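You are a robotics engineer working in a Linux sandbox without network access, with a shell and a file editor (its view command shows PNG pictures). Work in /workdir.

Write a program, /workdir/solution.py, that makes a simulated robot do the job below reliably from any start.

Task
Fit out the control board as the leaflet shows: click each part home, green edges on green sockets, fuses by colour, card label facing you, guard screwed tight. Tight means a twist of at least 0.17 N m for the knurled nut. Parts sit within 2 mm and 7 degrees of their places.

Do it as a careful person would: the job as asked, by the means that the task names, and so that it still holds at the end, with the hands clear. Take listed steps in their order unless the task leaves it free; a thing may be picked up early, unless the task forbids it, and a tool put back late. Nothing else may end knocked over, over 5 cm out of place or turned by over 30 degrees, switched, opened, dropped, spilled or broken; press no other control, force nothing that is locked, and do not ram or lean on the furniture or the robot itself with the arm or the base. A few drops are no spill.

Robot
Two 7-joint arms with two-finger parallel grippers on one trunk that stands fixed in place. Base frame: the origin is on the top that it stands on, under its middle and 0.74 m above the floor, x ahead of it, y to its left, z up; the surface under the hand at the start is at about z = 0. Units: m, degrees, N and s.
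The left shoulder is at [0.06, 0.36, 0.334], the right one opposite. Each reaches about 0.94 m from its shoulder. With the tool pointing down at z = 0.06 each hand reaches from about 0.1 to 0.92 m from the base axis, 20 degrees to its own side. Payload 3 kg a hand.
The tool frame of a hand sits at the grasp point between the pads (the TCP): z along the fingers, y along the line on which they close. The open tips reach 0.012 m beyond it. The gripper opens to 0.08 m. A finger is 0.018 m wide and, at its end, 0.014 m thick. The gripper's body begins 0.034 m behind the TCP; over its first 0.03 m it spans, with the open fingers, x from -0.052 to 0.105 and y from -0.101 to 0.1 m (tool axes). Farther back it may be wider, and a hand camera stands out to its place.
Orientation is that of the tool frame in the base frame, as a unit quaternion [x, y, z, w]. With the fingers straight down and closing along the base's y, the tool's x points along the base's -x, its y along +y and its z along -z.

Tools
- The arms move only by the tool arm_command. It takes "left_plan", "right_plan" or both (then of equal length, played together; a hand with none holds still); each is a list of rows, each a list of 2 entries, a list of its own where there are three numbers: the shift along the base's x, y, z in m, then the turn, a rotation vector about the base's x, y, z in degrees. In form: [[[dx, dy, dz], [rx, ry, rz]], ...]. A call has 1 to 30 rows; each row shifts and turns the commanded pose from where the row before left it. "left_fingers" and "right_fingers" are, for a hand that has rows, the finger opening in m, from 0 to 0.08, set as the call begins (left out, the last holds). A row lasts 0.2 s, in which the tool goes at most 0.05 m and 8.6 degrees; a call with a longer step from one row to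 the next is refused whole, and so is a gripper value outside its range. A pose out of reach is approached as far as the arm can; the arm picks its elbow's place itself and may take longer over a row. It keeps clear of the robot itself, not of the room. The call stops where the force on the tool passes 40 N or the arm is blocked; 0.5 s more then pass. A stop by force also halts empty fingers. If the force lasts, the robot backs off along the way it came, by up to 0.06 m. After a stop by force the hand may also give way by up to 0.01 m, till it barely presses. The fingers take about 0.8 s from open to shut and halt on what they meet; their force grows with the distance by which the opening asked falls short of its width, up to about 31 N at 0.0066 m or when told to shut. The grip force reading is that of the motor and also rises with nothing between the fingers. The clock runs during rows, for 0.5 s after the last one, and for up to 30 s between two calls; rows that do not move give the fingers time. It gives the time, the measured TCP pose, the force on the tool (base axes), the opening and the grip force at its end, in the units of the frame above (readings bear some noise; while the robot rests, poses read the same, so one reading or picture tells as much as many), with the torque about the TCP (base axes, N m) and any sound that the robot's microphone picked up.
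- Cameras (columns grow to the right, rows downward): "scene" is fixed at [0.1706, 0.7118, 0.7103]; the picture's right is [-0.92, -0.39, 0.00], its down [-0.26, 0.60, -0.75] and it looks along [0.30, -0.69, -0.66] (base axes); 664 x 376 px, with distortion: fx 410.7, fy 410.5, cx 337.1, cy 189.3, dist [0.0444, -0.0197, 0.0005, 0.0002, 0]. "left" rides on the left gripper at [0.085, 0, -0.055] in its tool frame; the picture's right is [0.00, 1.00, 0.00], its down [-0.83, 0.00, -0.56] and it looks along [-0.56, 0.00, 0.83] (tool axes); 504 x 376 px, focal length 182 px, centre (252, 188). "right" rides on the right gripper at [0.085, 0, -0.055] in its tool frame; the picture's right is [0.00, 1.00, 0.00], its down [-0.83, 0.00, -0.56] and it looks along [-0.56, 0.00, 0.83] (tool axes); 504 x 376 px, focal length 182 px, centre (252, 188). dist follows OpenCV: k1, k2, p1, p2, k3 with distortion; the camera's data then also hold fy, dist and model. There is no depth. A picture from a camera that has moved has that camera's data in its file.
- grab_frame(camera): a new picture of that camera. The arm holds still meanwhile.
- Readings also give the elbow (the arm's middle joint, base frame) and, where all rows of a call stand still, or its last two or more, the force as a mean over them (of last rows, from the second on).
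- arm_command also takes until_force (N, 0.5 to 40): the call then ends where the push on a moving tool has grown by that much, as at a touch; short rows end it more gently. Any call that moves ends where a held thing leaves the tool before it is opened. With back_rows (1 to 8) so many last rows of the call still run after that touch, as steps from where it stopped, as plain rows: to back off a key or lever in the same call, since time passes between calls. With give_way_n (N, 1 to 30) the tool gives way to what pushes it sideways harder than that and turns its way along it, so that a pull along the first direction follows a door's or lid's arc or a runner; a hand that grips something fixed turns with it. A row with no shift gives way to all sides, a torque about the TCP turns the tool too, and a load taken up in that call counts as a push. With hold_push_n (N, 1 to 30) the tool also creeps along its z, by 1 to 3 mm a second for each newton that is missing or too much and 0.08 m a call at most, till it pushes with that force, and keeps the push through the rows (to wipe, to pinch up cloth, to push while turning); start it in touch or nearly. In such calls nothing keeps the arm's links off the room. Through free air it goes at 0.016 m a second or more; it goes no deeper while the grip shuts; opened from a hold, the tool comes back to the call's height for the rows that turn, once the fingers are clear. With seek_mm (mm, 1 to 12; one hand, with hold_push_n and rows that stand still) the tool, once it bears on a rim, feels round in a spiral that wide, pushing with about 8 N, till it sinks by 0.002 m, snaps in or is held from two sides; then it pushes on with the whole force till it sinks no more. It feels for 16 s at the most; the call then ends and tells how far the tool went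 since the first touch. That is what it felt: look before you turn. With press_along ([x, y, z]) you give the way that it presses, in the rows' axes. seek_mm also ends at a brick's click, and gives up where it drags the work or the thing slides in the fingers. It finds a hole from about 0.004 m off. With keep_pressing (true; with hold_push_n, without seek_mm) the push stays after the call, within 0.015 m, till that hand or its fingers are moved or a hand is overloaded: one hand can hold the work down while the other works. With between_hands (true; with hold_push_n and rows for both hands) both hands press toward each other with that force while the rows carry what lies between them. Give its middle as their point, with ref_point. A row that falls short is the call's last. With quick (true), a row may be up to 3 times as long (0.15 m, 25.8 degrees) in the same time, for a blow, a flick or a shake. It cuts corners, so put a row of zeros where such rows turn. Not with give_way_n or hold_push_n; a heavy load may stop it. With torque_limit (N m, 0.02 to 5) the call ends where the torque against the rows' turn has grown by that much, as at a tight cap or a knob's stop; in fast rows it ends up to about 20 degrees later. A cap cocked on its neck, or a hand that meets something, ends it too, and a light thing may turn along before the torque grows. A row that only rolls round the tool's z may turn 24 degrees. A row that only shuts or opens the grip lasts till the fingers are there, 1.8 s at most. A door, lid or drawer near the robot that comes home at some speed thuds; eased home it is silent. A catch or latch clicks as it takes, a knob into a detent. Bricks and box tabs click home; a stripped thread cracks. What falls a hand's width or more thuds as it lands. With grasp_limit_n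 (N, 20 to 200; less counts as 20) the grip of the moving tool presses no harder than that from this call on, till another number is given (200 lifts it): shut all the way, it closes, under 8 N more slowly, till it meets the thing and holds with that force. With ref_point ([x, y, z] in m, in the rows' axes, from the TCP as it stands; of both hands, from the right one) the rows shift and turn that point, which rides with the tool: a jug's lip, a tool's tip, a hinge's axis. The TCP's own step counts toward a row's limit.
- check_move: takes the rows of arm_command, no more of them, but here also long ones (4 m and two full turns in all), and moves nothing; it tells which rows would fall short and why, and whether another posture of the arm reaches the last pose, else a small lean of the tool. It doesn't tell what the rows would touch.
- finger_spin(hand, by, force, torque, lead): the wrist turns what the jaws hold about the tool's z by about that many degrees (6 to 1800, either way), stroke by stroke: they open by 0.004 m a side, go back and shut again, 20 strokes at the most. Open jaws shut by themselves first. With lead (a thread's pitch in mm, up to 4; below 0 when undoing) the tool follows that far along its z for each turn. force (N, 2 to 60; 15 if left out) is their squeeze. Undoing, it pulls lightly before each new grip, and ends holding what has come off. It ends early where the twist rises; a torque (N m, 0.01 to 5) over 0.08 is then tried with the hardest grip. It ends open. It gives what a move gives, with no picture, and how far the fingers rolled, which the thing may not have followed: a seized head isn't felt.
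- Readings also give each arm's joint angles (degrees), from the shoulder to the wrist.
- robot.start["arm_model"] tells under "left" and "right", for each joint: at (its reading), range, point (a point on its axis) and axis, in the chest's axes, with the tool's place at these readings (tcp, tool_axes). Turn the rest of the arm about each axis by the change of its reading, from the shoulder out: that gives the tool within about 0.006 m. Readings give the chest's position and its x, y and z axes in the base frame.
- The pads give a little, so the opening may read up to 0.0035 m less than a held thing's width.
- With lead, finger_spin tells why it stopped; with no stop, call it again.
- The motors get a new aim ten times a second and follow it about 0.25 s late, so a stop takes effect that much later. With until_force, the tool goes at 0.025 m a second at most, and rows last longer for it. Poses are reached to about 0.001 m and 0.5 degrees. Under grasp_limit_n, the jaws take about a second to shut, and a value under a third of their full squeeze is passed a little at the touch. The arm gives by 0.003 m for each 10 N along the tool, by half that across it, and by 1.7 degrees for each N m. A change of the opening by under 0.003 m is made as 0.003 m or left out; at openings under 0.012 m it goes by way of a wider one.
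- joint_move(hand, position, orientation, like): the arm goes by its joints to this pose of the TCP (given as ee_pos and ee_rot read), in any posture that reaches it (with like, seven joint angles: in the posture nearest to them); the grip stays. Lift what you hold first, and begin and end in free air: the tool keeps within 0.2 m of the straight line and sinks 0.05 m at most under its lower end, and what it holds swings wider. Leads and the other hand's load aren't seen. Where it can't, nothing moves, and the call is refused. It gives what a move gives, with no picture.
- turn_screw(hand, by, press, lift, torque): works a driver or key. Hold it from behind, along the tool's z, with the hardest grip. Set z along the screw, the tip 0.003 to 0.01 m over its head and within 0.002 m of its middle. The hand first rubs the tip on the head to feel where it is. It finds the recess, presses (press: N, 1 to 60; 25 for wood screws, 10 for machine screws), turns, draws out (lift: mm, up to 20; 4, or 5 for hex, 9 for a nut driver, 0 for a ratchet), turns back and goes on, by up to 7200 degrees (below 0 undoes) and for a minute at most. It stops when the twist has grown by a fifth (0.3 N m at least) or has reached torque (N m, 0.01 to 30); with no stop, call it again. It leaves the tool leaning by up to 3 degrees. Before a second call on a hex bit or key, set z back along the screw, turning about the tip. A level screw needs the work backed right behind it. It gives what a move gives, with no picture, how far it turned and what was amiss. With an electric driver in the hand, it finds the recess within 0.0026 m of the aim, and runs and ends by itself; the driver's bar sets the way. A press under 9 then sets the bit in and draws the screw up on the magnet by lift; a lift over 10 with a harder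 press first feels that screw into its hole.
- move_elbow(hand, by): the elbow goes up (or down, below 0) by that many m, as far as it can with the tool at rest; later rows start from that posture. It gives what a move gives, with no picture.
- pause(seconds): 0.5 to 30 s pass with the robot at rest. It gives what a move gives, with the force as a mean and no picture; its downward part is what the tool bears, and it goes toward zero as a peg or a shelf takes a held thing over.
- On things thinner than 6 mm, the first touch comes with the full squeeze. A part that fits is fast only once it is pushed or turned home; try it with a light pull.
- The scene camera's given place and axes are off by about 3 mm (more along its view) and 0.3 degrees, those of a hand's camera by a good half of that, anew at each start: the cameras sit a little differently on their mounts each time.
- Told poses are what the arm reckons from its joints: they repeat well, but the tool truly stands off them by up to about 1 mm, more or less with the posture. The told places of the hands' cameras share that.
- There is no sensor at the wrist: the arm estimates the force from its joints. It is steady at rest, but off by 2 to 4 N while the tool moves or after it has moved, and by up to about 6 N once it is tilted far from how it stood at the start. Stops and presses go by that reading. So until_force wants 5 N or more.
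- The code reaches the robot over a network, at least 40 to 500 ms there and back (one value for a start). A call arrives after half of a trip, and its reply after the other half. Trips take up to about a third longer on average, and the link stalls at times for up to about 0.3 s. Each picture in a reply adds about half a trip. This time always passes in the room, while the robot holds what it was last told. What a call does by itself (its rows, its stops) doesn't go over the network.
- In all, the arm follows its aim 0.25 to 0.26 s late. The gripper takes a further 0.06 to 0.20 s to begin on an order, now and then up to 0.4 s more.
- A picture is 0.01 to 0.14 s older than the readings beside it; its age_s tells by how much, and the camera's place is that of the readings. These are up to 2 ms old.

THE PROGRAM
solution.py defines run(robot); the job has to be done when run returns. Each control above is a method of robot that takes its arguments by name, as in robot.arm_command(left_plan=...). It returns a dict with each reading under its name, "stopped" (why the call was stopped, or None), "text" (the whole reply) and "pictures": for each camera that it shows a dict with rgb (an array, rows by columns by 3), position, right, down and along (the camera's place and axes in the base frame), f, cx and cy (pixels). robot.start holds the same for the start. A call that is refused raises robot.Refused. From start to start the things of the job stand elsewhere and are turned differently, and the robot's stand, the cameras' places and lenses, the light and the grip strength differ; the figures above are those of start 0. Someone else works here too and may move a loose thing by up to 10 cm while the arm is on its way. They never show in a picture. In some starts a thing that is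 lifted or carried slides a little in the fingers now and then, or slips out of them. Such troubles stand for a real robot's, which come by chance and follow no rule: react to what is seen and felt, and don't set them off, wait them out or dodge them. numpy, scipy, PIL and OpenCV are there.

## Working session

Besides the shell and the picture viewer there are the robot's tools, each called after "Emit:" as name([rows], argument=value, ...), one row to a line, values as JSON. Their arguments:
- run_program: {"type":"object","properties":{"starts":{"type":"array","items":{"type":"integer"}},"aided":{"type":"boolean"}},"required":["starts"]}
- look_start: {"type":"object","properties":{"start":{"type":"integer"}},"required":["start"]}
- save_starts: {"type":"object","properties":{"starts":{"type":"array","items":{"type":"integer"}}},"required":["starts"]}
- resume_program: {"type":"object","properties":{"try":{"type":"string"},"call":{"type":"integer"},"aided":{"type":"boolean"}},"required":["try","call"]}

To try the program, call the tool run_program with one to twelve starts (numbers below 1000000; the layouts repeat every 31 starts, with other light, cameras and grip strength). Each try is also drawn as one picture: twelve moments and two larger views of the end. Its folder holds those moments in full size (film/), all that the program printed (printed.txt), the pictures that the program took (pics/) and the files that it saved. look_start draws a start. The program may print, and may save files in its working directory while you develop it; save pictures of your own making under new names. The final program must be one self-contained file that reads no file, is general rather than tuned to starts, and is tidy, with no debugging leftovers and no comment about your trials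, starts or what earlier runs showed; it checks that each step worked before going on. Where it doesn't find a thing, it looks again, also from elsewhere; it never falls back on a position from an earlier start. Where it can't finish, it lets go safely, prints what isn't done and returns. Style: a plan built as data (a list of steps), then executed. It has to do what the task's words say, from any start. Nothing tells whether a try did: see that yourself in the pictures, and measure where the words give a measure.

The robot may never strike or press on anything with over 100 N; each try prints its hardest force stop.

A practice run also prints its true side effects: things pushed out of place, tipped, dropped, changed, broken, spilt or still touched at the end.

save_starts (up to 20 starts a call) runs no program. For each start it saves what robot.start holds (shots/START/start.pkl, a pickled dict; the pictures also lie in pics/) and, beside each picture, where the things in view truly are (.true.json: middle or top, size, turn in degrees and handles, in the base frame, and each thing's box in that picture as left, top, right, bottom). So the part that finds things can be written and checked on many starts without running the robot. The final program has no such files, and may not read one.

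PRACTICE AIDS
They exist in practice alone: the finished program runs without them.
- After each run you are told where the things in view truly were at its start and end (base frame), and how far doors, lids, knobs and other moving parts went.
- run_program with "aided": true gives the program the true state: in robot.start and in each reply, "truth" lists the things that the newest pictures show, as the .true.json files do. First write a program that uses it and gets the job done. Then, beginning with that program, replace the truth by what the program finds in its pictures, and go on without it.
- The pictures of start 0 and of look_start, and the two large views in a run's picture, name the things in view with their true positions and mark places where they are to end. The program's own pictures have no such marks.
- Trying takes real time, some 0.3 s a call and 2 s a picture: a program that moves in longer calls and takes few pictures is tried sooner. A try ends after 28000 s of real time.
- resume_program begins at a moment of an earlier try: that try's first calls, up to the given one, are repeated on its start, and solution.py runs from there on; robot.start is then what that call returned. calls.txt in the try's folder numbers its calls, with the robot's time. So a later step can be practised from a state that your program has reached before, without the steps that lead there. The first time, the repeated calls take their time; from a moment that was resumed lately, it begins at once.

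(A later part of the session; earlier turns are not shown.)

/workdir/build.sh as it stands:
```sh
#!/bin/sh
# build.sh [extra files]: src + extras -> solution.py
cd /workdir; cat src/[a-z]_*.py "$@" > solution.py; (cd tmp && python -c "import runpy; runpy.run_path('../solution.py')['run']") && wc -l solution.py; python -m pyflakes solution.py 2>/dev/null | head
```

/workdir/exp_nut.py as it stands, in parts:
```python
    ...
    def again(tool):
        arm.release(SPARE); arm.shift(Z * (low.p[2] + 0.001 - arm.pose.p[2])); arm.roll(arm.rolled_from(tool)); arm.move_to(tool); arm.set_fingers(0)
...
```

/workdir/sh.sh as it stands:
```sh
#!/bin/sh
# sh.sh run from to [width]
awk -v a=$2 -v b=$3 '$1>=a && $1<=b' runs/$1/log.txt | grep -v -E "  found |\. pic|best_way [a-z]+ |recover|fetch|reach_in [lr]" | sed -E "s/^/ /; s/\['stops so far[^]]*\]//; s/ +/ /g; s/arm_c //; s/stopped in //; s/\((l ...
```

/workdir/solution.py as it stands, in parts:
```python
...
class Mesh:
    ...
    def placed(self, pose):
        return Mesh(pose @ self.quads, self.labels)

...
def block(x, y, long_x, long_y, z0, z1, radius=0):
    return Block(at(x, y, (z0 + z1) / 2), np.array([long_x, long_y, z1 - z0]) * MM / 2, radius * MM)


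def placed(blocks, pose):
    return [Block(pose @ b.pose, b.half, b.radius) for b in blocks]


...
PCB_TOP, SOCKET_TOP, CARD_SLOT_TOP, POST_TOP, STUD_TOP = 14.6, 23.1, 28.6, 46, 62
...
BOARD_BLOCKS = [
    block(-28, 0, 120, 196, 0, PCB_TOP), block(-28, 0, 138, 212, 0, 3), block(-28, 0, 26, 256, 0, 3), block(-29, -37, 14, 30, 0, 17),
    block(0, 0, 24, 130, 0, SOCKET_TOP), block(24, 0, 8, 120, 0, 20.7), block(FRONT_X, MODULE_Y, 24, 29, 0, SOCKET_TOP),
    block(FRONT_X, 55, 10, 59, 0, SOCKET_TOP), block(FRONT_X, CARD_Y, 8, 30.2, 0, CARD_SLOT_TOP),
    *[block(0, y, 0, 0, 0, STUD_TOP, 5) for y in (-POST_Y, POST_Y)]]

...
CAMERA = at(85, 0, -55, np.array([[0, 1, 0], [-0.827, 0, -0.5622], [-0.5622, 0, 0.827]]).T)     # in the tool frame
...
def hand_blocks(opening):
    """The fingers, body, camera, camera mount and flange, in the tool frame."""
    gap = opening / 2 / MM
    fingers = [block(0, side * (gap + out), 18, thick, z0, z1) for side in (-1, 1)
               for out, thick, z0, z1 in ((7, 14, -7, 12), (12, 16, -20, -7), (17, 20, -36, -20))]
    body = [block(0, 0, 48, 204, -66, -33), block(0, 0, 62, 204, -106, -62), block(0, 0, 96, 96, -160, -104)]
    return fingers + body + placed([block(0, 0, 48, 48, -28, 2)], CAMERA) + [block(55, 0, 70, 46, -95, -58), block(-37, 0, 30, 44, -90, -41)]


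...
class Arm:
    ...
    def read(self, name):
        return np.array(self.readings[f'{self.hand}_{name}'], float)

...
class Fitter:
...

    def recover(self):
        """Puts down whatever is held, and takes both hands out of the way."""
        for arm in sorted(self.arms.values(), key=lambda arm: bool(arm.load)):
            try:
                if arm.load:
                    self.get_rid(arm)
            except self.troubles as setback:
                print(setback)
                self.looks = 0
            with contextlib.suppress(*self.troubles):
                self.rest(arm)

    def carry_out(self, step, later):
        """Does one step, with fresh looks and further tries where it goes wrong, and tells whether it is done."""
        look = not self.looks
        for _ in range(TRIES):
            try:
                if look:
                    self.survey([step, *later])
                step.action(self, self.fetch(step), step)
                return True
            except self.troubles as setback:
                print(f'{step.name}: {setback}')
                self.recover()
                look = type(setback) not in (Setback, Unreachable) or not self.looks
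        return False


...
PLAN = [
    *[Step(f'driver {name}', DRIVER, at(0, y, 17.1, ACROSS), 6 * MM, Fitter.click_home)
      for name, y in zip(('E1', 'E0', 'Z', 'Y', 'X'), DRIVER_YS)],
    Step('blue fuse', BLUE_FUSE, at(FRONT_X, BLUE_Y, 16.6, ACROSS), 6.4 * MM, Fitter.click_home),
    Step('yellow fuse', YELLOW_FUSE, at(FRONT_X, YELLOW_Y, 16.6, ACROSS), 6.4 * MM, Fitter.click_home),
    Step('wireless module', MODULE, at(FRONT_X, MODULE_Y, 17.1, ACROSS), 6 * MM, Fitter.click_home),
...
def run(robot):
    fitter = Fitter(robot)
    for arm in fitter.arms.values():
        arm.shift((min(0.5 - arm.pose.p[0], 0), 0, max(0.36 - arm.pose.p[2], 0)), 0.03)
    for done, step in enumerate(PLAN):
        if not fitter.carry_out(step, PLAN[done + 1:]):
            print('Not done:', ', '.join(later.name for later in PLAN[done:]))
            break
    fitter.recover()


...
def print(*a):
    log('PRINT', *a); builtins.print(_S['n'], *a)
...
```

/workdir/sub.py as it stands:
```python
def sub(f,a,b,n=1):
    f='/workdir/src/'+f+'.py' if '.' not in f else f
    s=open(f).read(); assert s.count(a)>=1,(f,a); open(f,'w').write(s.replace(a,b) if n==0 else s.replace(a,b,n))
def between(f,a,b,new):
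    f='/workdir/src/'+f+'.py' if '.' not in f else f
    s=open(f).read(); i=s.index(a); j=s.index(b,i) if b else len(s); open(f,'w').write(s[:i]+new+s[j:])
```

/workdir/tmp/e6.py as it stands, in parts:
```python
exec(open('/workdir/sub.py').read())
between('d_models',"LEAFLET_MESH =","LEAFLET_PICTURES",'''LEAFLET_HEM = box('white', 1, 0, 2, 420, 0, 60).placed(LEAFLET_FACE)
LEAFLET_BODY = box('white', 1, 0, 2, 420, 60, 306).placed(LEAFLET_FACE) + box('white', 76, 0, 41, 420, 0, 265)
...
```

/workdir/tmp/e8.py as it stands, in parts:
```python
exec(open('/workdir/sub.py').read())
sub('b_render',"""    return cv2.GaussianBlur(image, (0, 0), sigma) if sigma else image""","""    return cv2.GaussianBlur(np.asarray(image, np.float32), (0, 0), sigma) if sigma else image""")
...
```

```bash
cd /workdir && cat src/a_math.py src/b_render.py; sed -n 1,60p src/e_seeing.py
```

```text
"""Fits out the control board: drivers, fuses, wireless module, memory card, guard and nuts."""
import contextlib
import functools
import heapq
import itertools
import re
from dataclasses import dataclass, field, replace

import cv2
import numpy as np
from scipy.spatial.transform import Rotation

MM = 0.001


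# ---------------------------------------------------------------- frames

def _rotation(i, j, degrees):
    a = np.radians(np.asarray(degrees, float))
    R = np.zeros(a.shape + (3, 3))
    R[..., 3 - i - j, 3 - i - j] = 1
    R[..., i, i] = R[..., j, j] = np.cos(a)
    R[..., j, i] = np.sin(a)
    R[..., i, j] = -np.sin(a)
    return R


def Rx(degrees):
    return _rotation(1, 2, degrees)


def Ry(degrees):
    return _rotation(2, 0, degrees)


def Rz(degrees):
    return _rotation(0, 1, degrees)


def turn_between(R0, R1):
    """The rotation vector, in degrees and base axes, that takes R0 to R1."""
    return Rotation.from_matrix(R1 @ R0.T).as_rotvec(degrees=True)


def turn_by(vector):
    return Rotation.from_rotvec(vector, degrees=True).as_matrix()


def heading(R):
    """The direction of the first axis, seen from above."""
    return np.degrees(np.arctan2(R[1, 0], R[0, 0]))


def norm(vector):
    return float(np.linalg.norm(vector))


def unit(vector):
    return vector / (norm(vector) + 1e-12)


class Pose:
    """A rigid frame: position p in metres and axes R."""

    def __init__(self, p=(0, 0, 0), R=np.eye(3)):
        self.p = np.array(p, float)
        self.R = np.array(R, float)

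    def __matmul__(self, other):
        if isinstance(other, Pose):
            return Pose(self.p + self.R @ other.p, self.R @ other.R)
        return np.asarray(other) @ self.R.T + self.p

    def inverse(self):
        return Pose(-self.R.T @ self.p, self.R.T)

    def shifted(self, shift):
        return Pose(self.p + shift, self.R)

    def raised(self, by):
        return self.shifted((0, 0, by))

    def backed(self, by):
        return self.shifted(-by * self.R[:, 2])

    def turned(self, R):
        return Pose(self.p, R @ self.R)


def at(x, y, z, R=np.eye(3)):
    """A pose whose position is given in millimetres."""
    return Pose(np.array([x, y, z]) * MM, R)


X, Y, Z = UPRIGHT = np.eye(3)
DOWN = np.diag([-1.0, 1.0, -1.0])       # the tool pointing down, its camera toward the robot


# ---------------------------------------------------------------- meshes and model fitting

COLOURS = {                                   # as seen on a top face, over the table's own colour
    'table': (1.0, 1.0, 1.0), 'red': (1.05, 0.25, 0.27), 'black': (0.25, 0.23, 0.22), 'green': (0.40, 0.98, 0.42),
    'blue': (0.42, 0.60, 1.28), 'yellow': (1.55, 1.45, 0.48), 'brass': (1.18, 0.95, 0.40), 'white': (1.5, 1.5, 1.5),
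    'steel': (1.3, 1.33, 1.4), 'teal': (0.15, 0.80, 0.75), 'navy': (0.62, 0.64, 0.95), 'slot': (0.3, 0.25, 0.2),
    'pad': (0.4, 0.4, 0.4), 'label': (1.6, 1.6, 1.6), 'pin': (1.45, 1.30, 0.75), 'mirror': (0.9, 0.3, 0.18),
    'mint': (0.75, 1.25, 0.75)}
MATERIALS = list(COLOURS)
FACINGS = np.vstack([np.eye(3), -np.eye(3)])


class Mesh:
    """Convex quads, each with a label for its material and for the way it faces."""

    def __init__(self, quads, labels):
        self.quads, self.labels = quads, labels

    def __add__(self, other):
        return Mesh(np.vstack([self.quads, other.quads]), np.r_[self.labels, other.labels])

    def placed(self, pose):
        return Mesh(pose @ self.quads, self.labels)

    @property
    def normals(self):
        q = self.quads
        n = np.cross(q[:, 2] - q[:, 0], q[:, 3] - q[:, 1])
        return n / np.linalg.norm(n, axis=1, keepdims=True)


NOTHING = Mesh(np.zeros((0, 4, 3)), np.zeros(0, int))


def joined(*meshes):
    return sum(meshes, NOTHING)


def faces(material, quads):
    mesh = Mesh(np.array(quads, float) * MM, None)
    mesh.labels = 6 * MATERIALS.index(material) + np.argmax(mesh.normals @ FACINGS.T + 1e-6 * np.arange(6), axis=1)
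    return mesh


def walls(outline, z0, z1):
    return [[(*a, z0), (*b, z0), (*b, z1), (*a, z1)] for a, b in zip(outline, np.roll(outline, -1, 0))]


def rectangle(x, y, long_x, long_y):
    return np.array([[-1, -1], [1, -1], [1, 1], [-1, 1]]) * [long_x / 2, long_y / 2] + [x, y]


def circle(x, y, diameter, sides=12):
    a = np.arange(sides) * 2 * np.pi / sides
    return np.stack([np.cos(a), np.sin(a)], 1) * diameter / 2 + [x, y]


def box(material, x, y, long_x, long_y, z0, z1):
    outline = rectangle(x, y, long_x, long_y)
    lids = [[(*c, z1) for c in outline], [(*c, z0) for c in outline[::-1]]]
    return faces(material, walls(outline, z0, z1) + lids)


def tube(material, outer, inner, z0, z1, lining=None):
    """A prism with a hole through it."""
    rings = list(zip(outer, np.roll(outer, -1, 0), np.roll(inner, -1, 0), inner))
    lids = [[(*c, z1) for c in ring] for ring in rings] + [[(*c, z0) for c in ring[::-1]] for ring in rings]
    return faces(material, walls(outer, z0, z1) + lids) + faces(lining or material, walls(inner[::-1], z0, z1))


def rod(material, x, y, diameter, z0, z1, sides=8):
    outline = circle(x, y, diameter, sides)
    top = [[(*c, z1) for c in outline[[0, i, i + 1, i + 2]]] for i in range(1, sides - 2, 2)]
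    return faces(material, walls(outline, z0, z1) + top)


class View:
    """A picture, over the table's own colour, with its camera and whatever stands in its way."""

    def __init__(self, image, p, R, f, centre, blocker=NOTHING):
        self.image, self.p, self.R, self.f, self.centre = image, p, R, f, np.asarray(centre, float)
        self.size = np.array(image.shape[1::-1])
        self.whole = np.zeros(2, int), self.size
        self.blocker = blocker

    def project(self, points):
        c = (points - self.p) @ self.R.T
        return self.centre + self.f * c[..., :2] / np.maximum(c[..., 2:], 1e-3)

    def point_at(self, pixels, z):
        """Where the rays through these pixels meet the level z."""
        xy = (np.asarray(pixels) - self.centre) / self.f
        rays = np.concatenate([xy, np.ones_like(xy[..., :1])], -1) @ self.R
        return self.p + rays * (z - self.p[2]) / np.minimum(rays[..., 2:], -1e-3)

    def window(self, mesh, margin):
        pixels = self.project(mesh.quads.reshape(-1, 3))
        low = np.clip(np.floor(pixels.min(0)) - margin, 0, self.size).astype(int)
        high = np.clip(np.ceil(pixels.max(0)) + margin, 0, self.size).astype(int)
        return low, high

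    def crop(self, window):
        (u0, v0), (u1, v1) = window
        return self.image[v0:v1, u0:u1]

    def render(self, mesh, window, fine=1):
        """The label of the nearest face at each sample of the window; 0 where there is none."""
        low, high = window
        size = (high - low) * fine
        xs, ys = [((low[i] + (np.arange(size[i]) + 0.5) / fine - self.centre[i]) / self.f).astype(np.float32)
                  for i in (0, 1)]
        V = (mesh.quads - self.p) @ self.R.T
        normals = np.cross(V[:, 2] - V[:, 0], V[:, 3] - V[:, 1])
        offsets = (normals * V[:, 0]).sum(1) - 1e-18
        planes = np.concatenate([np.cross(np.roll(V, -1, 1), V), (normals / offsets[:, None])[:, None]], 1)
        planes = planes.astype(np.float32)
        pixels = (self.project(mesh.quads) - low) * fine
        first = np.clip(pixels.min(1), 0, size).astype(int)
        last = np.clip(pixels.max(1) + 1, 0, size).astype(int)
        labels = np.zeros(size[::-1], np.int32)
        nearness = np.zeros(size[::-1], np.float32)
        for i in np.flatnonzero((offsets < 0) & (last > first).all(1)):
            rows, columns = slice(first[i, 1], last[i, 1]), slice(first[i, 0], last[i, 0])
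            a = planes[i, :, :, None]
            t = (a[:, 0] * xs[columns])[:, None] + (a[:, 1] * ys[rows] + a[:, 2])[:, :, None]
            hit = (t[:4].min(0) >= 0) & (t[4] > nearness[rows, columns])
            np.copyto(nearness[rows, columns], t[4], where=hit)
            np.copyto(labels[rows, columns], mesh.labels[i], where=hit)
        return labels


def expected_colours(mesh):
    """The colour that each label should show, darker the less its faces look upward."""
    colours = np.repeat(np.array(list(COLOURS.values()), np.float32), 6, axis=0)
    shade = np.ones(len(colours), np.float32)
    shade[mesh.labels] = 0.55 + 0.45 * mesh.normals[:, 2].clip(-0.3)
    return colours * shade[:, None]


def blurred(image, sigma):
    return cv2.GaussianBlur(np.asarray(image, np.float32), (0, 0), sigma) if sigma else image


def shrunk(image, fine):
    return cv2.resize(image, (image.shape[1] // fine, image.shape[0] // fine), interpolation=cv2.INTER_AREA)


def grown(mask, pixels):
    kernel = cv2.getStructuringElement(cv2.MORPH_ELLIPSE, (2 * pixels + 1,) * 2)
    return cv2.dilate(mask.astype(np.uint8), kernel) > 0


OPPONENT = np.array([[0.35, 0.35, 0.35], [0.7, -0.7, 0], [0.4, 0.4, -0.8]], np.float32)
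LENS_BLUR = 0.55


class Comparison:
    """One picture against a model and its surroundings, edge by edge, with the model's colours fitted to it."""

    def __init__(self, view, mesh, context, scale, fine):
        self.view, self.context, self.scale, self.fine = view, context, scale, fine
        self.window = view.window(mesh, int(4 + 3 * scale))
        self.usable = (self.window[1] - self.window[0]).min() > 4
        if self.usable:
            self.mask = grown(view.render(mesh, self.window) > 0, int(2 + 1.5 * scale))
            hidden = view.render(mesh + Mesh(view.blocker.quads, 0 * view.blocker.labels - 1), self.window) < 0
            self.mask &= ~grown(hidden, int(1 + scale))
            self.usable = self.mask.sum() > 30
        if self.usable:
            self.seen = self.edges(view.crop(self.window) @ OPPONENT.T, 0)
            self.misfit = self.fit_colours(mesh + context)

    def edges(self, image, lens=LENS_BLUR):
        image = blurred(image, np.hypot(self.scale, lens))
        return (image - blurred(image, 2.0 + 1.5 * self.scale))[self.mask]

    def fit_colours(self, mesh):
        """Fits each label's colour, within reason, and returns what is left unexplained."""
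        labels = self.view.render(mesh, self.window, self.fine)
        self.colours = expected_colours(mesh) @ OPPONENT.T
        behind = self.mask & (labels[::self.fine, ::self.fine] == 0)
        if behind.any():
            self.colours[0] = OPPONENT @ np.median(self.view.crop(self.window)[behind], 0)
        shown = np.flatnonzero(np.bincount(labels.ravel()))
        basis = np.stack([self.edges(shrunk((labels == k).astype(np.float32), self.fine)) for k in shown], 1)
        guess = basis @ self.colours[shown]
        prior = self.colours[shown] * np.clip((guess * self.seen).sum() / ((guess * guess).sum() + 1e-9), 0.5, 1.5)
        energy = (basis * basis).sum(0)
        stiffness = 0.15 * energy + 0.01 * energy.mean() + 1e-4
        self.weights = np.ones(len(basis), np.float32)
        for _ in range(2):
            weighted = basis.T * self.weights
            change = np.linalg.solve(weighted @ basis + np.diag(stiffness), weighted @ (self.seen - basis @ prior))
            self.residual = self.seen - basis @ (prior + change)
            errors = (self.residual ** 2).sum(1)
            self.noise = errors.mean() + 1e-9
            self.weights = 1 / (1 + errors / (3 * self.noise))
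        self.colours[shown] = prior + change
        return errors.sum() + stiffness @ (change ** 2).sum(1)

    def predicted(self, mesh):
        image = np.take(self.colours, self.view.render(mesh + self.context, self.window, self.fine), axis=0)
        return self.edges(shrunk(image, self.fine))


def fit_model(views, build, spread, steps, scales, fine=3, context=NOTHING):
    """Finds the offsets x at which the mesh build(x) lies on the pictures.

    spread tells how far each offset is expected to go, and steps moves it by about half a pixel.
    Returns x, and the share and the amount of the edges there that only the mesh explains."""
    x = np.zeros(len(spread))
    for scale in scales:
        compared = [Comparison(view, build(x), context, scale, min(fine, 2) if scale > 1 else fine) for view in views]
        compared = [c for c in compared if c.usable]
        if not compared:
            return x, 0.0, 0.0
        H = np.diag(1 / np.square(spread))
        g = -H @ x
        nudged = [(build(x + step), build(x - step), 2 * step.sum()) for step in np.diag(steps)]
        for c in compared:
            J = np.stack([(c.predicted(ahead) - c.predicted(behind)).ravel() / span for ahead, behind, span in nudged])
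            weighted = J * np.repeat(c.weights, 3) / (c.noise * 6 * (1 + scale ** 2))
            H, g = H + weighted @ J.T, g + weighted @ c.residual.ravel()
        change = np.linalg.solve(H, g)
        x = x + 1.2 * change / max(1, np.abs(change / steps).max() / (3 + 3 * scale))
    without = sum(c.fit_colours(context) for c in compared)
    amount = without - sum(c.misfit for c in compared)
    return x, amount / without, amount


def mount_shift(pictures):
    """How far a hand's camera sits off its told place, in its own axes, from where it sees the open pads."""
    grey = np.max([picture['rgb'].mean(2) for picture in pictures], 0).astype(np.float32)
    kernel = np.ones((21, 21), np.uint8)
    middles = []
    for left in (125, 299):
        patch = cv2.resize(grey[222:302, left:left + 80], None, fx=4, fy=4)
        dark = (patch < np.percentile(patch, [15, 50]).mean()).astype(np.uint8)
        _, blobs, stats, _ = cv2.connectedComponentsWithStats(cv2.morphologyEx(dark, cv2.MORPH_OPEN, kernel))
        dark = (blobs == 1 + np.argmax(stats[1:, 4])).astype(np.uint8)
        rim = (2 * patch < cv2.erode(patch, kernel) + cv2.dilate(patch, kernel)) & (cv2.dilate(dark, kernel) > 0)
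        rows, columns = np.nonzero(rim | (cv2.erode(dark, kernel[:13, :13]) > 0))
        middles.append([left + (columns.mean() + 0.5) / 4, 222 + (rows.mean() + 0.5) / 4])
    first = pictures[0]
    rays = (np.array(middles) - [first['cx'], first['cy']]) / first['f']
    seen = np.r_[rays.mean(0), 1] * PAD_SPAN / (rays[1, 0] - rays[0, 0])
    return np.clip(PAD_MIDDLE - seen, -6 * MM, 6 * MM)


PAD_SPAN = 90 * MM                                      # between the open pads' middles
PAD_MIDDLE = np.array([0.0, 38.1, 94.5]) * MM           # their mean place in the camera's axes


# ---------------------------------------------------------------- finding things

TABLE_LOW, TABLE_HIGH = np.array([0.0, -0.60]), np.array([0.72, 0.68])                         # the part that is searched


def table_colour(pictures):
    return np.median(np.vstack([picture['rgb'][:240:4, ::4].reshape(-1, 3) for picture in pictures]), 0)


def hand_view(picture, opening, mount, white):
    """A hand camera's picture as a View. It also bears the tool's pose and the jaws' opening."""
    u, _, vt = np.linalg.svd([picture['right'], picture['down'], picture['along']])
    R = u @ vt
    tool = Pose(picture['position'], R.T) @ CAMERA.inverse()
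    view = View((picture['rgb'] / white).astype(np.float32), picture['position'] + R.T @ mount, R, picture['f'],
                (picture['cx'], picture['cy']), (pads_mesh(opening) + knuckles_mesh(opening)).placed(tool))
    view.tool, view.opening = tool, opening
    return view


def contrast(view, others):
    """How each pixel differs from the bare table round it, in opponent colours, and where nothing is in the way."""
    clear = ~covered(view, view.blocker + others, 4)
    table = np.ones_like(view.image)
    for tint, low, high, sigma in ((0.16, 0.5, 1.5, 40), (0.10, 0.72, 1.13, 14)):
        ratio = view.image / table
        plain = np.ptp(ratio, axis=2) / ratio.mean(2).clip(0.05) < tint
        weight = (clear & plain & (ratio.mean(2) > low) & (ratio.mean(2) < high)).astype(np.float32)[..., None]
        sums = cv2.resize(blurred(shrunk(np.dstack([view.image * weight, weight]), 4), sigma / 4), tuple(view.size))
        table = (sums[..., :3] + 0.02 * table) / (sums[..., 3:] + 0.02)
    return np.float16((view.image / table - 1) @ OPPONENT.T * clear[..., None]), clear


def discount(view, known):
    """Notes what lies behind any small part in the picture, and takes what that accounts for off its contrast."""
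    labels, seen = view.render(known, view.whole), np.float32(view.seen)
    view.labels, view.colours = np.uint8(labels), np.zeros((labels.max() + 1, 3), np.float32)
    for label in np.unique(labels[view.clear & (labels > 0)]):
        view.colours[label] = np.median(seen[view.clear & (labels == label)], 0)
    view.odd = np.float16(beyond(seen, view.colours[labels], 3))


def beyond(image, expected, slack):
    """By how much the image goes beyond the values that are expected within a square of so many pixels."""
    kernel = np.ones((slack, slack), np.uint8)
    return image - image.clip(cv2.erode(expected, kernel), cv2.dilate(expected, kernel))


def sampled(image, pixels):
    pixels = (pixels - 0.5).astype(np.float32)
    return cv2.remap(np.asarray(image, np.float32), pixels[..., 0], pixels[..., 1], cv2.INTER_LINEAR)


def best_first(things):
    return sorted(things, key=lambda thing: -thing.merit)


def at_rest(kind, spot, level=0.0, step=18):
```

```bash
cd /workdir && cat > tmp/e1.py <<'E'
exec(open('/workdir/sub.py').read())
sub('a_math','''"""Fits out the control board: drivers, fuses, wireless module, memory card, guard and nuts."""''','''"""Fits out the control board: drivers, fuses, wireless module, memory card, guard and nuts.

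PLAN, at the end, lists the steps. The hand cameras look the table over, and models of the things are fitted to their
pictures. For each step a planner chooses how to get the part upright into a hand, by way of the other hand if need be.
The part is then seated by touch, and its click, its depth or its twist tells that it is home. After any setback the
table is looked over afresh and the step is tried again.
"""''')
sub('e_seeing','''np.array([0.72, 0.68])                         # the part''','''np.array([0.72, 0.68])      # the part''')
sub('i_work','def recover(self):','def withdraw(self):')
sub('i_work','self.recover()','self.withdraw()')
sub('i_work','''            print('Not done:', ', '.join(later.name for later in PLAN[done:]))
            break
''','''            print('Not done:', ', '.join(later.name for later in PLAN[done:]))
            break
    fitter.withdraw()
''')
E
python tmp/e1.py; sed -i 's/|recover|/|recover|withdraw|/' sh.sh; ./build.sh; tail -32 solution.py; awk 'length>130' solution.py | wc -l; awk '{ if (length>m) m=length } END {print m}' solution.py; cat > tmp/unused.py <<'E'
import re,ast
s=open('/workdir/solution.py').read(); t=ast.parse(s)
names=set()
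for n in ast.walk(t):
    if isinstance(n,(ast.FunctionDef,ast.ClassDef)): names.add(n.name)
    if isinstance(n,ast.Name) and isinstance(n.ctx,ast.Store): names.add(n.id)
    if isinstance(n,ast.Attribute) and isinstance(n.ctx,ast.Store): names.add(n.attr)
print([n for n in names if len(re.findall(r'\b'+n+r'\b',s))<2 and not n.startswith('__')])
E
python tmp/unused.py; grep -n -E "open\(|pickle|truth|time\." solution.py
```

```text
2318 solution.py
@dataclass
class Step:
    name: str
    kind: Kind
    seat: Pose          # the part's place in the board's frame
    rim: float          # how far above that it first meets the board
    action: callable
    skew: float = 20    # the turn with which it can't go in


ACROSS = Rz(-90)        # green edges toward the green sockets, and the card's label toward the robot
PLAN = [
    *[Step(f'driver {name}', DRIVER, at(0, y, 17.1, ACROSS), 6 * MM, Fitter.click_home)
      for name, y in zip(('E1', 'E0', 'Z', 'Y', 'X'), DRIVER_YS)],
    Step('blue fuse', BLUE_FUSE, at(FRONT_X, BLUE_Y, 16.6, ACROSS), 6.4 * MM, Fitter.click_home),
    Step('yellow fuse', YELLOW_FUSE, at(FRONT_X, YELLOW_Y, 16.6, ACROSS), 6.4 * MM, Fitter.click_home),
    Step('wireless module', MODULE, at(FRONT_X, MODULE_Y, 17.1, ACROSS), 6 * MM, Fitter.click_home),
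    Step('memory card', CARD, at(FRONT_X, CARD_Y, 14.9, ACROSS), 13.7 * MM, Fitter.click_home),
    Step('guard', GUARD, at(0, 0, 46, ACROSS), 16 * MM, Fitter.lay_on),
    *[Step(f'{name} nut', NUT, at(0, y, 56), 6 * MM, Fitter.screw_on, 0) for name, y in (('right', -POST_Y), ('left', POST_Y))]]


def run(robot):
    fitter = Fitter(robot)
    for arm in fitter.arms.values():
        arm.shift((min(0.5 - arm.pose.p[0], 0), 0, max(0.36 - arm.pose.p[2], 0)), 0.03)
    for done, step in enumerate(PLAN):
        if not fitter.carry_out(step, PLAN[done + 1:]):
            print('Not done:', ', '.join(later.name for later in PLAN[done:]))
            break
    fitter.withdraw()
    fitter.recover()
3
141
['run']
```

```bash
cd /workdir && sed -i '/fitter.recover()/d' src/i_work.py && cat > tmp/e1.py <<'E'
exec(open('/workdir/sub.py').read())
sub('d_models','''    return fingers + body + placed([block(0, 0, 48, 48, -28, 2)], CAMERA) + [block(55, 0, 70, 46, -95, -58), block(-37, 0, 30, 44, -90, -41)]
''','''    mount = [block(55, 0, 70, 46, -95, -58), block(-37, 0, 30, 44, -90, -41)]
    return fingers + body + placed([block(0, 0, 48, 48, -28, 2)], CAMERA) + mount
''')
sub('d_models','''block(-28, 0, 26, 256, 0, 3), block(-29, -37, 14, 30, 0, 17),
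''','''block(-28, 0, 26, 256, 0, 3),
''')
sub('d_models','''    *[block(0, y, 0, 0, 0, STUD_TOP, 5) for y''','''    block(-29, -37, 14, 30, 0, 17), *[block(0, y, 0, 0, 0, STUD_TOP, 5) for y''')
E
python tmp/e1.py; ./build.sh; grep -n "recover" solution.py; awk 'length>128 {print FILENAME": "FNR": "$0}' solution.py; tail -4 solution.py; cp -r src src_bak_049
```

```text
2318 solution.py
solution.py: 454: LEAFLET_BLOCKS = [*placed([block(2, 0, 4, 420, 0, 30), block(2, 0, 16, 430, 30, 312)], LEAFLET_FACE), block(76, 0, 60, 440, 0, 270)]
solution.py: 707:     return [Thing(kind, kind.lying(Rz(yaw) @ rest, spot, level)) for rest, period in kind.rests for yaw in range(0, period, step)]
solution.py: 881:     plan = View(np.zeros((size[1], size[0], 3), np.float32), np.r_[middle, 20.0], np.array([[0, 1.0, 0], [1, 0, 0], [0, 0, -1]]),
        if not fitter.carry_out(step, PLAN[done + 1:]):
            print('Not done:', ', '.join(later.name for later in PLAN[done:]))
            break
    fitter.withdraw()
```

```bash
cd /workdir && cat > tmp/e1.py <<'E'
exec(open('/workdir/sub.py').read())
sub('d_models','''LEAFLET_FACE), block(76, 0, 60, 440, 0, 270)]''','''LEAFLET_FACE),
                  block(76, 0, 60, 440, 0, 270)]''')
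sub('e_seeing','''spot, level)) for rest, period in kind.rests for yaw''','''spot, level))
            for rest, period in kind.rests for yaw''')
sub('e_seeing','''np.r_[middle, 20.0], np.array([[0, 1.0, 0], [1, 0, 0], [0, 0, -1]]),
                20 / 0.002, size / 2)''','''np.r_[middle, 20.0], np.array([Y, X, -Z]), 20 / 0.002, size / 2)''')
E
python tmp/e1.py; ./build.sh; awk 'length>128 {print FILENAME": "FNR": "$0}' solution.py; rm -rf src_bak_049; cp -r src src_bak_049; md5sum solution.py
```

```text
2319 solution.py
d7fa11b492183a378b84054ef1e5a1a3  solution.py
```

Emit:
run_program(starts=[382,383,384,385,386,387,388,389,390,391])

```text
start 382: the program ran to its end; ended at 1756 s after 1015 calls; force stops 3, the hardest at 64 N; side effects: none; picture: runs/049_start382/film.png
truly, at the start (base frame, m): driver guard middle [0.425, -0.196, 0.005], turned 80.0 degrees; stepper driver middle [0.398, 0.143, 0.008], turned -75.0 degrees; stepper driver middle [0.249, 0.241, 0.008], turned 42.0 degrees; stepper driver middle [0.321, 0.33, 0.008], turned 98.0 degrees; stepper driver middle [0.448, 0.158, 0.008], turned 148.0 degrees; stepper driver middle [0.393, 0.253, 0.008], turned -99.0 degrees; fuse middle [0.213, -0.151, 0.002], turned 4.0 degrees; fuse middle [0.2, -0.002, 0.002], turned 96.0 degrees; wireless module middle [0.142, 0.21, 0.007], turned -13.0 degrees; memory card middle [0.336, -0.223, 0.021], turned -74.0 degrees; knurled nut middle [0.173, 0.123, 0.007], turned 51.0 degrees; knurled nut middle [0.103, 0.018, 0.007], turned 133.0 degrees; leaflet middle [0.633, 0.11, 0.133], turned -82.0 degrees; slot rack middle [0.322, -0.175, 0.009], turned -74.0 degrees
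truly, at the end (base frame, m): driver guard middle [0.343, 0.09, 0.051], turned 90.0 degrees; stepper driver middle [0.343, 0.146, 0.029], turned -90.0 degrees; stepper driver middle [0.343, 0.09, 0.029], turned -91.0 degrees; stepper driver middle [0.343, 0.118, 0.029], turned -90.0 degrees; stepper driver middle [0.343, 0.034, 0.029], turned -90.0 degrees; stepper driver middle [0.343, 0.062, 0.029], turned -90.0 degrees; fuse middle [0.285, 0.162, 0.026], turned 90.0 degrees; fuse middle [0.285, 0.128, 0.026], turned 90.0 degrees; wireless module middle [0.285, 0.082, 0.023], turned -90.0 degrees; memory card middle [0.285, 0.028, 0.03], turned -90.0 degrees; knurled nut middle [0.343, 0.005, 0.063], turned -64.0 degrees; knurled nut middle [0.343, 0.175, 0.063], turned -172.0 degrees; clamp knob middle [0.32, 0.668, 0.099], turned -90.0 degrees; gear guard middle [0.32, 0.689, 0.088], turned -90.0 degrees; new gear middle [0.32, 0.668, 0.072], turned -82.0 degrees; ring gear middle [0.185, -0.8, 0.008], turned -90.0 degrees
driver X: the left hand did not get hold of the stepper driver
memory card: the memory card does not click home

start 383: the program ran to its end; ended at 1352 s after 798 calls; force stops 0; side effects: none; picture: runs/049_start383/film.png
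truly, at the start (base frame, m): driver guard middle [0.365, -0.231, 0.005], turned 89.0 degrees; stepper driver middle [0.309, 0.345, 0.008], turned -85.0 degrees; stepper driver middle [0.394, 0.033, 0.008], turned 122.0 degrees; stepper driver middle [0.399, 0.188, 0.008], turned 86.0 degrees; stepper driver middle [0.291, 0.218, 0.008], turned 103.0 degrees; fuse middle [0.356, -0.095, 0.002], turned -45.0 degrees; fuse middle [0.227, -0.156, 0.002], turned -76.0 degrees; wireless module middle [0.243, 0.358, 0.007], turned 63.0 degrees; memory card middle [0.162, -0.222, 0.021], turned -75.0 degrees; knurled nut middle [0.369, -0.044, 0.007], turned 151.0 degrees; leaflet middle [0.573, 0.027, 0.133], turned -83.0 degrees
truly, at the end (base frame, m): driver guard middle [0.293, 0.04, 0.051], turned 90.0 degrees; stepper driver middle [0.293, -0.016, 0.029], turned -90.0 degrees; stepper driver middle [0.293, 0.012, 0.029], turned -90.0 degrees; stepper driver middle [0.293, 0.096, 0.029], turned -90.0 degrees; stepper driver middle [0.293, 0.04, 0.029], turned -90.0 degrees; stepper driver middle [0.293, 0.068, 0.029], turned -90.0 degrees; fuse middle [0.235, 0.112, 0.026], turned 90.0 degrees; fuse middle [0.235, 0.078, 0.026], turned 90.0 degrees; wireless module middle [0.235, 0.032, 0.024], turned -90.0 degrees; memory card middle [0.235, -0.022, 0.03], turned -90.0 degrees; knurled nut middle [0.293, 0.125, 0.063], turned -120.0 degrees; knurled nut middle [0.293, -0.045, 0.063], turned -23.0 degrees; gear guard middle [0.27, 0.639, 0.088], turned -90.0 degrees; new gear middle [0.27, 0.618, 0.072], turned -82.0 degrees; cross brace middle [0.3, -0.805, 0.005], turned -82.0 degrees; scrap tray middle [0.28, 0.83, 0.014], turned -90.0 degrees

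start 384: the program ran to its end; ended at 1544 s after 811 calls; force stops 3, the hardest at 41 N; side effects: none; picture: runs/049_start384/film.png
truly, at the start (base frame, m): driver guard middle [0.411, -0.235, 0.005], turned 127.0 degrees; stepper driver middle [0.163, 0.255, 0.008], turned 3.0 degrees; stepper driver middle [0.397, 0.113, 0.008], turned 17.0 degrees; stepper driver middle [0.374, 0.406, 0.008], turned -32.0 degrees; stepper driver middle [0.183, 0.4, 0.008], turned 12.0 degrees; fuse middle [0.305, -0.17, 0.002], turned -168.0 degrees; wireless module middle [0.348, 0.29, 0.007], turned 119.0 degrees; memory card middle [0.242, -0.176, 0.021], turned -87.0 degrees; knurled nut middle [0.374, -0.057, 0.007], turned -141.0 degrees; knurled nut middle [0.196, 0.064, 0.007], turned -78.0 degrees; leaflet middle [0.595, 0.124, 0.133], turned -72.0 degrees; slot rack middle [0.24, -0.126, 0.009], turned -87.0 degrees
truly, at the end (base frame, m): driver guard middle [0.343, 0.09, 0.051], turned -90.0 degrees; stepper driver middle [0.343, 0.118, 0.029], turned -90.0 degrees; stepper driver middle [0.343, 0.062, 0.029], turned -90.0 degrees; stepper driver middle [0.343, 0.09, 0.029], turned -90.0 degrees; stepper driver middle [0.343, 0.034, 0.029], turned -90.0 degrees; stepper driver middle [0.343, 0.146, 0.029], turned -90.0 degrees; fuse middle [0.285, 0.162, 0.026], turned 90.0 degrees; fuse middle [0.285, 0.128, 0.026], turned 90.0 degrees; wireless module middle [0.285, 0.082, 0.024], turned -89.0 degrees; memory card middle [0.285, 0.028, 0.03], turned -90.0 degrees; knurled nut middle [0.343, 0.005, 0.063], turned 139.0 degrees; ring gear middle [0.185, -0.8, 0.008], turned -90.0 degrees; cross brace middle [0.35, -0.755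, 0.005], turned -82.0 degrees; sun gear middle [0.35, -0.865, 0.034], turned -80.0 degrees; gearbox base middle [0.25, -1.025, 0.034], turned -90.0 degrees
driver E0: the stepper driver is no longer where it was

start 385: the program ran to its end; ended at 1672 s after 972 calls; force stops 1, the hardest at 52 N; side effects: none; picture: runs/049_start385/film.png
truly, at the start (base frame, m): driver guard middle [0.387, -0.043, 0.005], turned -88.0 degrees; stepper driver middle [0.165, 0.302, 0.008], turned 152.0 degrees; stepper driver middle [0.372, 0.453, 0.008], turned -11.0 degrees; stepper driver middle [0.145, 0.243, 0.008], turned 4.0 degrees; stepper driver middle [0.439, 0.422, 0.008], turned -14.0 degrees; stepper driver middle [0.448, 0.275, 0.008], turned -23.0 degrees; fuse middle [0.243, 0.039, 0.002], turned 9.0 degrees; wireless module middle [0.36, 0.372, 0.007], turned -44.0 degrees; memory card middle [0.205, -0.119, 0.021], turned -123.0 degrees; knurled nut middle [0.371, -0.188, 0.007], turned 81.0 degrees; knurled nut middle [0.262, -0.186, 0.007], turned -120.0 degrees; leaflet middle [0.603, 0.153, 0.133], turned -92.0 degrees; clamp knob middle [0.32, 0.768, 0.099], turned -90.0 degrees; cracked gear middle [0.3, 0.63, 0.012], turned -90.0 degrees; slot rack middle [0.233, -0.077, 0.009], turned -123.0 degrees; new gear middle [0.32, 0.768, 0.072], turned -82.0 degrees
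truly, at the end (base frame, m): driver guard middle [0.343, 0.191, 0.051], turned -90.0 degrees; stepper driver middle [0.343, 0.246, 0.029], turned -90.0 degrees; stepper driver middle [0.343, 0.19, 0.029], turned -90.0 degrees; stepper driver middle [0.343, 0.218, 0.029], turned -90.0 degrees; stepper driver middle [0.343, 0.162, 0.029], turned -90.0 degrees; stepper driver middle [0.343, 0.134, 0.029], turned -90.0 degrees; fuse middle [0.285, 0.263, 0.027], turned 90.0 degrees; fuse middle [0.285, 0.229, 0.026], turned 90.0 degrees; wireless module middle [0.285, 0.182, 0.023], turned -90.0 degrees; memory card middle [0.285, 0.128, 0.03], turned -90.0 degrees; knurled nut middle [0.343, 0.105, 0.063], turned 128.0 degrees; knurled nut middle [0.343, 0.275, 0.063], turned -117.0 degrees; clamp knob middle [0.32, 0.768, 0.099], turned -90.0 degrees; gear guard middle [0.32, 0.789, 0.088], turned -90.0 degrees; new gear middle [0.32, 0.768, 0.072], turned -82.0 degrees; ring gear middle [0.185, -0.7, 0.008], turned -90.0 degrees
blue fuse: the left hand did not get hold of the blue fuse
right nut: the knurled nut slipped out of the left hand
left nut: the knurled nut slipped out of the left hand

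start 386: the program ran to its end; ended at 1500 s after 885 calls; force stops 0; side effects: none; picture: runs/049_start386/film.png
truly, at the start (base frame, m): driver guard middle [0.457, -0.175, 0.005], turned -22.0 degrees; stepper driver middle [0.227, 0.359, 0.008], turned 42.0 degrees; stepper driver middle [0.151, 0.173, 0.008], turned -102.0 degrees; stepper driver middle [0.393, 0.305, 0.008], turned -20.0 degrees; fuse middle [0.264, -0.11, 0.002], turned -85.0 degrees; fuse middle [0.329, -0.055, 0.002], turned 3.0 degrees; wireless module middle [0.428, 0.437, 0.007], turned 4.0 degrees; knurled nut middle [0.21, 0.111, 0.007], turned 91.0 degrees; knurled nut middle [0.118, 0.031, 0.007], turned -127.0 degrees; leaflet middle [0.546, 0.155, 0.133], turned -90.0 degrees
truly, at the end (base frame, m): driver guard middle [0.343, 0.141, 0.051], turned 90.0 degrees; stepper driver middle [0.343, 0.14, 0.029], turned -90.0 degrees; stepper driver middle [0.343, 0.084, 0.029], turned -91.0 degrees; stepper driver middle [0.343, 0.112, 0.029], turned -90.0 degrees; stepper driver middle [0.343, 0.168, 0.029], turned -90.0 degrees; fuse middle [0.285, 0.178, 0.026], turned 90.0 degrees; wireless module middle [0.285, 0.132, 0.024], turned -90.0 degrees; memory card middle [0.285, 0.078, 0.03], turned -90.0 degrees; knurled nut middle [0.343, 0.055, 0.063], turned -35.0 degrees; knurled nut middle [0.343, 0.225, 0.063], turned -122.0 degrees; ring gear middle [0.185, -0.75, 0.008], turned -90.0 degrees; cross brace middle [0.35, -0.705, 0.005], turned -82.0 degrees; sun gear middle [0.35, -0.815, 0.034], turned -80.0 degrees; gearbox base middle [0.25, -0.975, 0.034], turned -90.0 degrees
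driver E1: the stepper driver is no longer where it was

start 387: the program ran to its end; ended at 1432 s after 788 calls; force stops 1, the hardest at 57 N; side effects: none; picture: runs/049_start387/film.png
truly, at the start (base frame, m): driver guard middle [0.397, -0.236, 0.005], turned -81.0 degrees; stepper driver middle [0.107, 0.211, 0.008], turned -116.0 degrees; stepper driver middle [0.143, -0.009, 0.008], turned 109.0 degrees; stepper driver middle [0.302, 0.305, 0.008], turned -29.0 degrees; stepper driver middle [0.215, 0.166, 0.008], turned 113.0 degrees; stepper driver middle [0.448, 0.021, 0.008], turned -138.0 degrees; fuse middle [0.112, -0.198, 0.002], turned -50.0 degrees; fuse middle [0.178, -0.175, 0.002], turned -27.0 degrees; wireless module middle [0.369, 0.131, 0.007], turned 116.0 degrees; knurled nut middle [0.305, -0.292, 0.007], turned -106.0 degrees; knurled nut middle [0.57, -0.177, 0.007], turned 38.0 degrees; leaflet middle [0.629, 0.081, 0.133], turned -88.0 degrees
truly, at the end (base frame, m): driver guard middle [0.343, -0.009, 0.051], turned -90.0 degrees; stepper driver middle [0.343, 0.018, 0.029], turned -90.0 degrees; stepper driver middle [0.343, 0.046, 0.029], turned -90.0 degrees; stepper driver middle [0.343, -0.066, 0.029], turned -90.0 degrees; stepper driver middle [0.343, -0.01, 0.029], turned -90.0 degrees; stepper driver middle [0.343, -0.038, 0.029], turned -90.0 degrees; fuse middle [0.285, 0.062, 0.026], turned 90.0 degrees; fuse middle [0.285, 0.028, 0.026], turned 90.0 degrees; wireless module middle [0.285, -0.018, 0.023], turned -90.0 degrees; memory card middle [0.285, -0.072, 0.03], turned -90.0 degrees; knurled nut middle [0.343, -0.095, 0.063], turned -119.0 degrees; knurled nut middle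 [0.343, 0.075, 0.063], turned -93.0 degrees; clamp knob middle [0.32, 0.568, 0.099], turned -90.0 degrees; gear guard middle [0.32, 0.589, 0.088], turned -90.0 degrees; new gear middle [0.32, 0.568, 0.072], turned -82.0 degrees; scrap tray middle [0.33, 0.78, 0.014], turned -90.0 degrees

start 388: the program ran to its end; ended at 1714 s after 900 calls; force stops 0; side effects: none; picture: runs/049_start388/film.png
truly, at the start (base frame, m): driver guard middle [0.372, -0.196, 0.005], turned -77.0 degrees; stepper driver middle [0.051, 0.212, 0.008], turned -156.0 degrees; stepper driver middle [0.388, 0.029, 0.008], turned -96.0 degrees; stepper driver middle [0.171, -0.085, 0.008], turned -119.0 degrees; stepper driver middle [0.353, 0.075, 0.008], turned -11.0 degrees; fuse middle [0.278, -0.21, 0.002], turned -134.0 degrees; fuse middle [0.275, -0.12, 0.002], turned -33.0 degrees; wireless module middle [0.404, 0.286, 0.007], turned 116.0 degrees; memory card middle [0.155, -0.266, 0.021], turned -116.0 degrees; knurled nut middle [0.414, 0.1, 0.007], turned -136.0 degrees; leaflet middle [0.561, -0.052, 0.133], turned -88.0 degrees; cross brace middle [0.3, -0.805, 0.005], turned -82.0 degrees
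truly, at the end (base frame, m): fuse middle [0.235, 0.078, 0.026], turned 90.0 degrees; wireless module middle [0.235, 0.032, 0.023], turned -91.0 degrees; memory card middle [0.235, -0.022, 0.03], turned -90.0 degrees; knurled nut middle [0.293, 0.125, 0.063], turned -78.0 degrees; cross brace middle [0.3, -0.805, 0.005], turned -82.0 degrees; ring gear middle [0.135, -0.85, 0.008], turned -90.0 degrees; sun gear middle [0.3, -0.915, 0.034], turned -80.0 degrees; cracked gear middle [0.25, 0.48, 0.012], turned -90.0 degrees
driver X: the stepper driver is no longer where it was
right nut: the knurled nut slipped out of the right hand

start 389: the program ran to its end; ended at 1182 s after 745 calls; force stops 0; side effects: none; picture: runs/049_start389/film.png
truly, at the start (base frame, m): driver guard middle [0.326, -0.243, 0.005], turned -93.0 degrees; stepper driver middle [0.187, -0.115, 0.008], turned -14.0 degrees; stepper driver middle [0.149, 0.076, 0.008], turned 81.0 degrees; stepper driver middle [0.412, 0.063, 0.008], turned 4.0 degrees; stepper driver middle [0.396, 0.238, 0.008], turned -156.0 degrees; stepper driver middle [0.344, 0.219, 0.008], turned -72.0 degrees; fuse middle [0.149, -0.16, 0.002], turned -17.0 degrees; fuse middle [0.16, -0.023, 0.002], turned 142.0 degrees; wireless module middle [0.095, 0.099, 0.007], turned 159.0 degrees; knurled nut middle [0.27, 0.199, 0.007], turned -110.0 degrees; knurled nut middle [0.403, -0.24, 0.007], turned -11.0 degrees; leaflet middle [0.583, 0.094, 0.133], turned -88.0 degrees
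truly, at the end (base frame, m): driver guard middle [0.294, 0.04, 0.051], turned -90.0 degrees; stepper driver middle [0.293, 0.012, 0.029], turned -89.0 degrees; stepper driver middle [0.293, 0.096, 0.029], turned -90.0 degrees; stepper driver middle [0.293, -0.016, 0.029], turned -90.0 degrees; stepper driver middle [0.293, 0.04, 0.029], turned -90.0 degrees; stepper driver middle [0.293, 0.068, 0.029], turned -90.0 degrees; fuse middle [0.235, 0.112, 0.026], turned 90.0 degrees; fuse middle [0.235, 0.078, 0.026], turned 90.0 degrees; wireless module middle [0.235, 0.032, 0.023], turned -90.0 degrees; memory card middle [0.235, -0.022, 0.03], turned -90.0 degrees; knurled nut middle [0.293, 0.125, 0.063], turned -139.0 degrees; knurled nut middle [0.293, -0.045, 0.063], turned -173.0 degrees; clamp knob middle [0.27, 0.618, 0.099], turned -90.0 degrees; gear guard middle [0.27, 0.639, 0.088], turned -90.0 degrees; new gear middle [0.27, 0.618, 0.072], turned -82.0 degrees; cross brace middle [0.3, -0.805, 0.005], turned -82.0 degrees

start 390: the program ran to its end; ended at 1322 s after 785 calls; force stops 1, the hardest at 54 N; side effects: none; picture: runs/049_start390/film.png
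truly, at the start (base frame, m): driver guard middle [0.348, -0.316, 0.005], turned 10.0 degrees; stepper driver middle [0.048, 0.211, 0.008], turned 147.0 degrees; stepper driver middle [0.44, 0.042, 0.008], turned -77.0 degrees; stepper driver middle [0.331, 0.199, 0.008], turned -13.0 degrees; stepper driver middle [0.502, 0.241, 0.008], turned 147.0 degrees; stepper driver middle [0.42, -0.168, 0.008], turned 11.0 degrees; fuse middle [0.217, -0.275, 0.002], turned 118.0 degrees; fuse middle [0.362, -0.198, 0.002], turned -100.0 degrees; wireless module middle [0.443, 0.141, 0.007], turned 117.0 degrees; memory card middle [0.103, -0.182, 0.021], turned -96.0 degrees; knurled nut middle [0.318, -0.386, 0.007], turned 45.0 degrees; knurled nut middle [0.111, -0.023, 0.007], turned -17.0 degrees; leaflet middle [0.608, -0.047, 0.133], turned -95.0 degrees
truly, at the end (base frame, m): driver guard middle [0.344, -0.01, 0.051], turned -90.0 degrees; stepper driver middle [0.343, 0.046, 0.029], turned -90.0 degrees; stepper driver middle [0.343, 0.018, 0.029], turned -90.0 degrees; stepper driver middle [0.343, -0.038, 0.029], turned -90.0 degrees; stepper driver middle [0.343, -0.01, 0.029], turned -90.0 degrees; stepper driver middle [0.343, -0.066, 0.029], turned -90.0 degrees; fuse middle [0.285, 0.062, 0.026], turned 90.0 degrees; fuse middle [0.285, 0.028, 0.026], turned 90.0 degrees; wireless module middle [0.285, -0.018, 0.023], turned -90.0 degrees; memory card middle [0.285, -0.072, 0.03], turned -90.0 degrees; knurled nut middle [0.343, -0.095, 0.063], turned -49.0 degrees; knurled nut middle [0.343, 0.075, 0.063], turned 73.0 degrees; clamp knob middle [0.32, 0.568, 0.099], turned -90.0 degrees; gear guard middle [0.32, 0.589, 0.088], turned -90.0 degrees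; new gear middle [0.32, 0.568, 0.072], turned -82.0 degrees; cross brace middle [0.35, -0.855, 0.005], turned -82.0 degrees

start 391: the program ran to its end; ended at 1586 s after 906 calls; force stops 0; side effects: none; picture: runs/049_start391/film.png
truly, at the start (base frame, m): driver guard middle [0.407, -0.144, 0.005], turned -177.0 degrees; stepper driver middle [0.348, 0.543, 0.008], turned -137.0 degrees; stepper driver middle [0.243, 0.526, 0.008], turned 4.0 degrees; stepper driver middle [0.197, 0.213, 0.008], turned -163.0 degrees; stepper driver middle [0.461, 0.359, 0.008], turned -165.0 degrees; stepper driver middle [0.3, 0.529, 0.008], turned 85.0 degrees; fuse middle [0.303, 0.018, 0.002], turned 60.0 degrees; fuse middle [0.218, 0.129, 0.002], turned -126.0 degrees; wireless module middle [0.366, 0.408, 0.007], turned 88.0 degrees; knurled nut middle [0.448, 0.176, 0.007], turned 148.0 degrees; leaflet middle [0.63, 0.183, 0.133], turned -91.0 degrees
truly, at the end (base frame, m): driver guard middle [0.343, 0.19, 0.051], turned -90.0 degrees; stepper driver middle [0.343, 0.246, 0.029], turned -90.0 degrees; stepper driver middle [0.343, 0.162, 0.029], turned -90.0 degrees; stepper driver middle [0.343, 0.19, 0.029], turned -90.0 degrees; stepper driver middle [0.343, 0.134, 0.029], turned -90.0 degrees; stepper driver middle [0.343, 0.218, 0.029], turned -90.0 degrees; fuse middle [0.285, 0.262, 0.026], turned 90.0 degrees; fuse middle [0.285, 0.228, 0.026], turned 90.0 degrees; wireless module middle [0.285, 0.182, 0.024], turned -89.0 degrees; memory card middle [0.285, 0.128, 0.03], turned -90.0 degrees; knurled nut middle [0.343, 0.275, 0.063], turned -130.0 degrees; knurled nut middle [0.343, 0.105, 0.063], turned 175.0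 degrees; ring gear middle [0.185, -0.7, 0.008], turned -90.0 degrees; sun gear middle [0.35, -0.765, 0.034], turned -80.0 degrees; cross brace middle [0.35, -0.655, 0.005], turned -82.0 degrees; gearbox base middle [0.25, -0.925, 0.034], turned -90.0 degrees
driver E0: the stepper driver is no longer where it was
```

```bash
cd /workdir; ls runs/049_start388 runs/049_start388/film | head -40; ls runs/049_start388/pics | tail -5; cat mont.py
```

```text
runs/049_start388:
calls.txt
film
film.png
pics
printed.txt
solution.py

runs/049_start388/film:
00_0s.png
01_33s.png
02_106s.png
03_149s.png
04_207s.png
05_322s.png
06_567s.png
07_889s.png
08_1041s.png
09_1218s.png
10_1522s.png
11_1714s.png
830_left.png
858_right.json
858_right.png
867_right.json
867_right.png
import cv2,sys,numpy as np
# usage: mont.py cols scale file[:x0,y0,x1,y1] ...
cols=int(sys.argv[1]); sc=float(sys.argv[2]); ims=[]
for a in sys.argv[3:]:
    f,*c=a.split(':'); im=cv2.imread(f)
    if c:
        x0,y0,x1,y1=map(int,c[0].split(',')); im=im[max(y0,0):y1,max(x0,0):x1]
    ims.append(cv2.resize(im,None,fx=sc,fy=sc,interpolation=cv2.INTER_CUBIC if sc>1 else cv2.INTER_AREA))
H=max(i.shape[0] for i in ims); W=max(i.shape[1] for i in ims)
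rows=(len(ims)+cols-1)//cols
out=np.zeros((H*rows,W*cols,3),np.uint8)
for k,i in enumerate(ims): out[k//cols*H:k//cols*H+i.shape[0],k%cols*W:k%cols*W+i.shape[1]]=i
cv2.imwrite('/workdir/tmp/m.png',out); print(out.shape)
```

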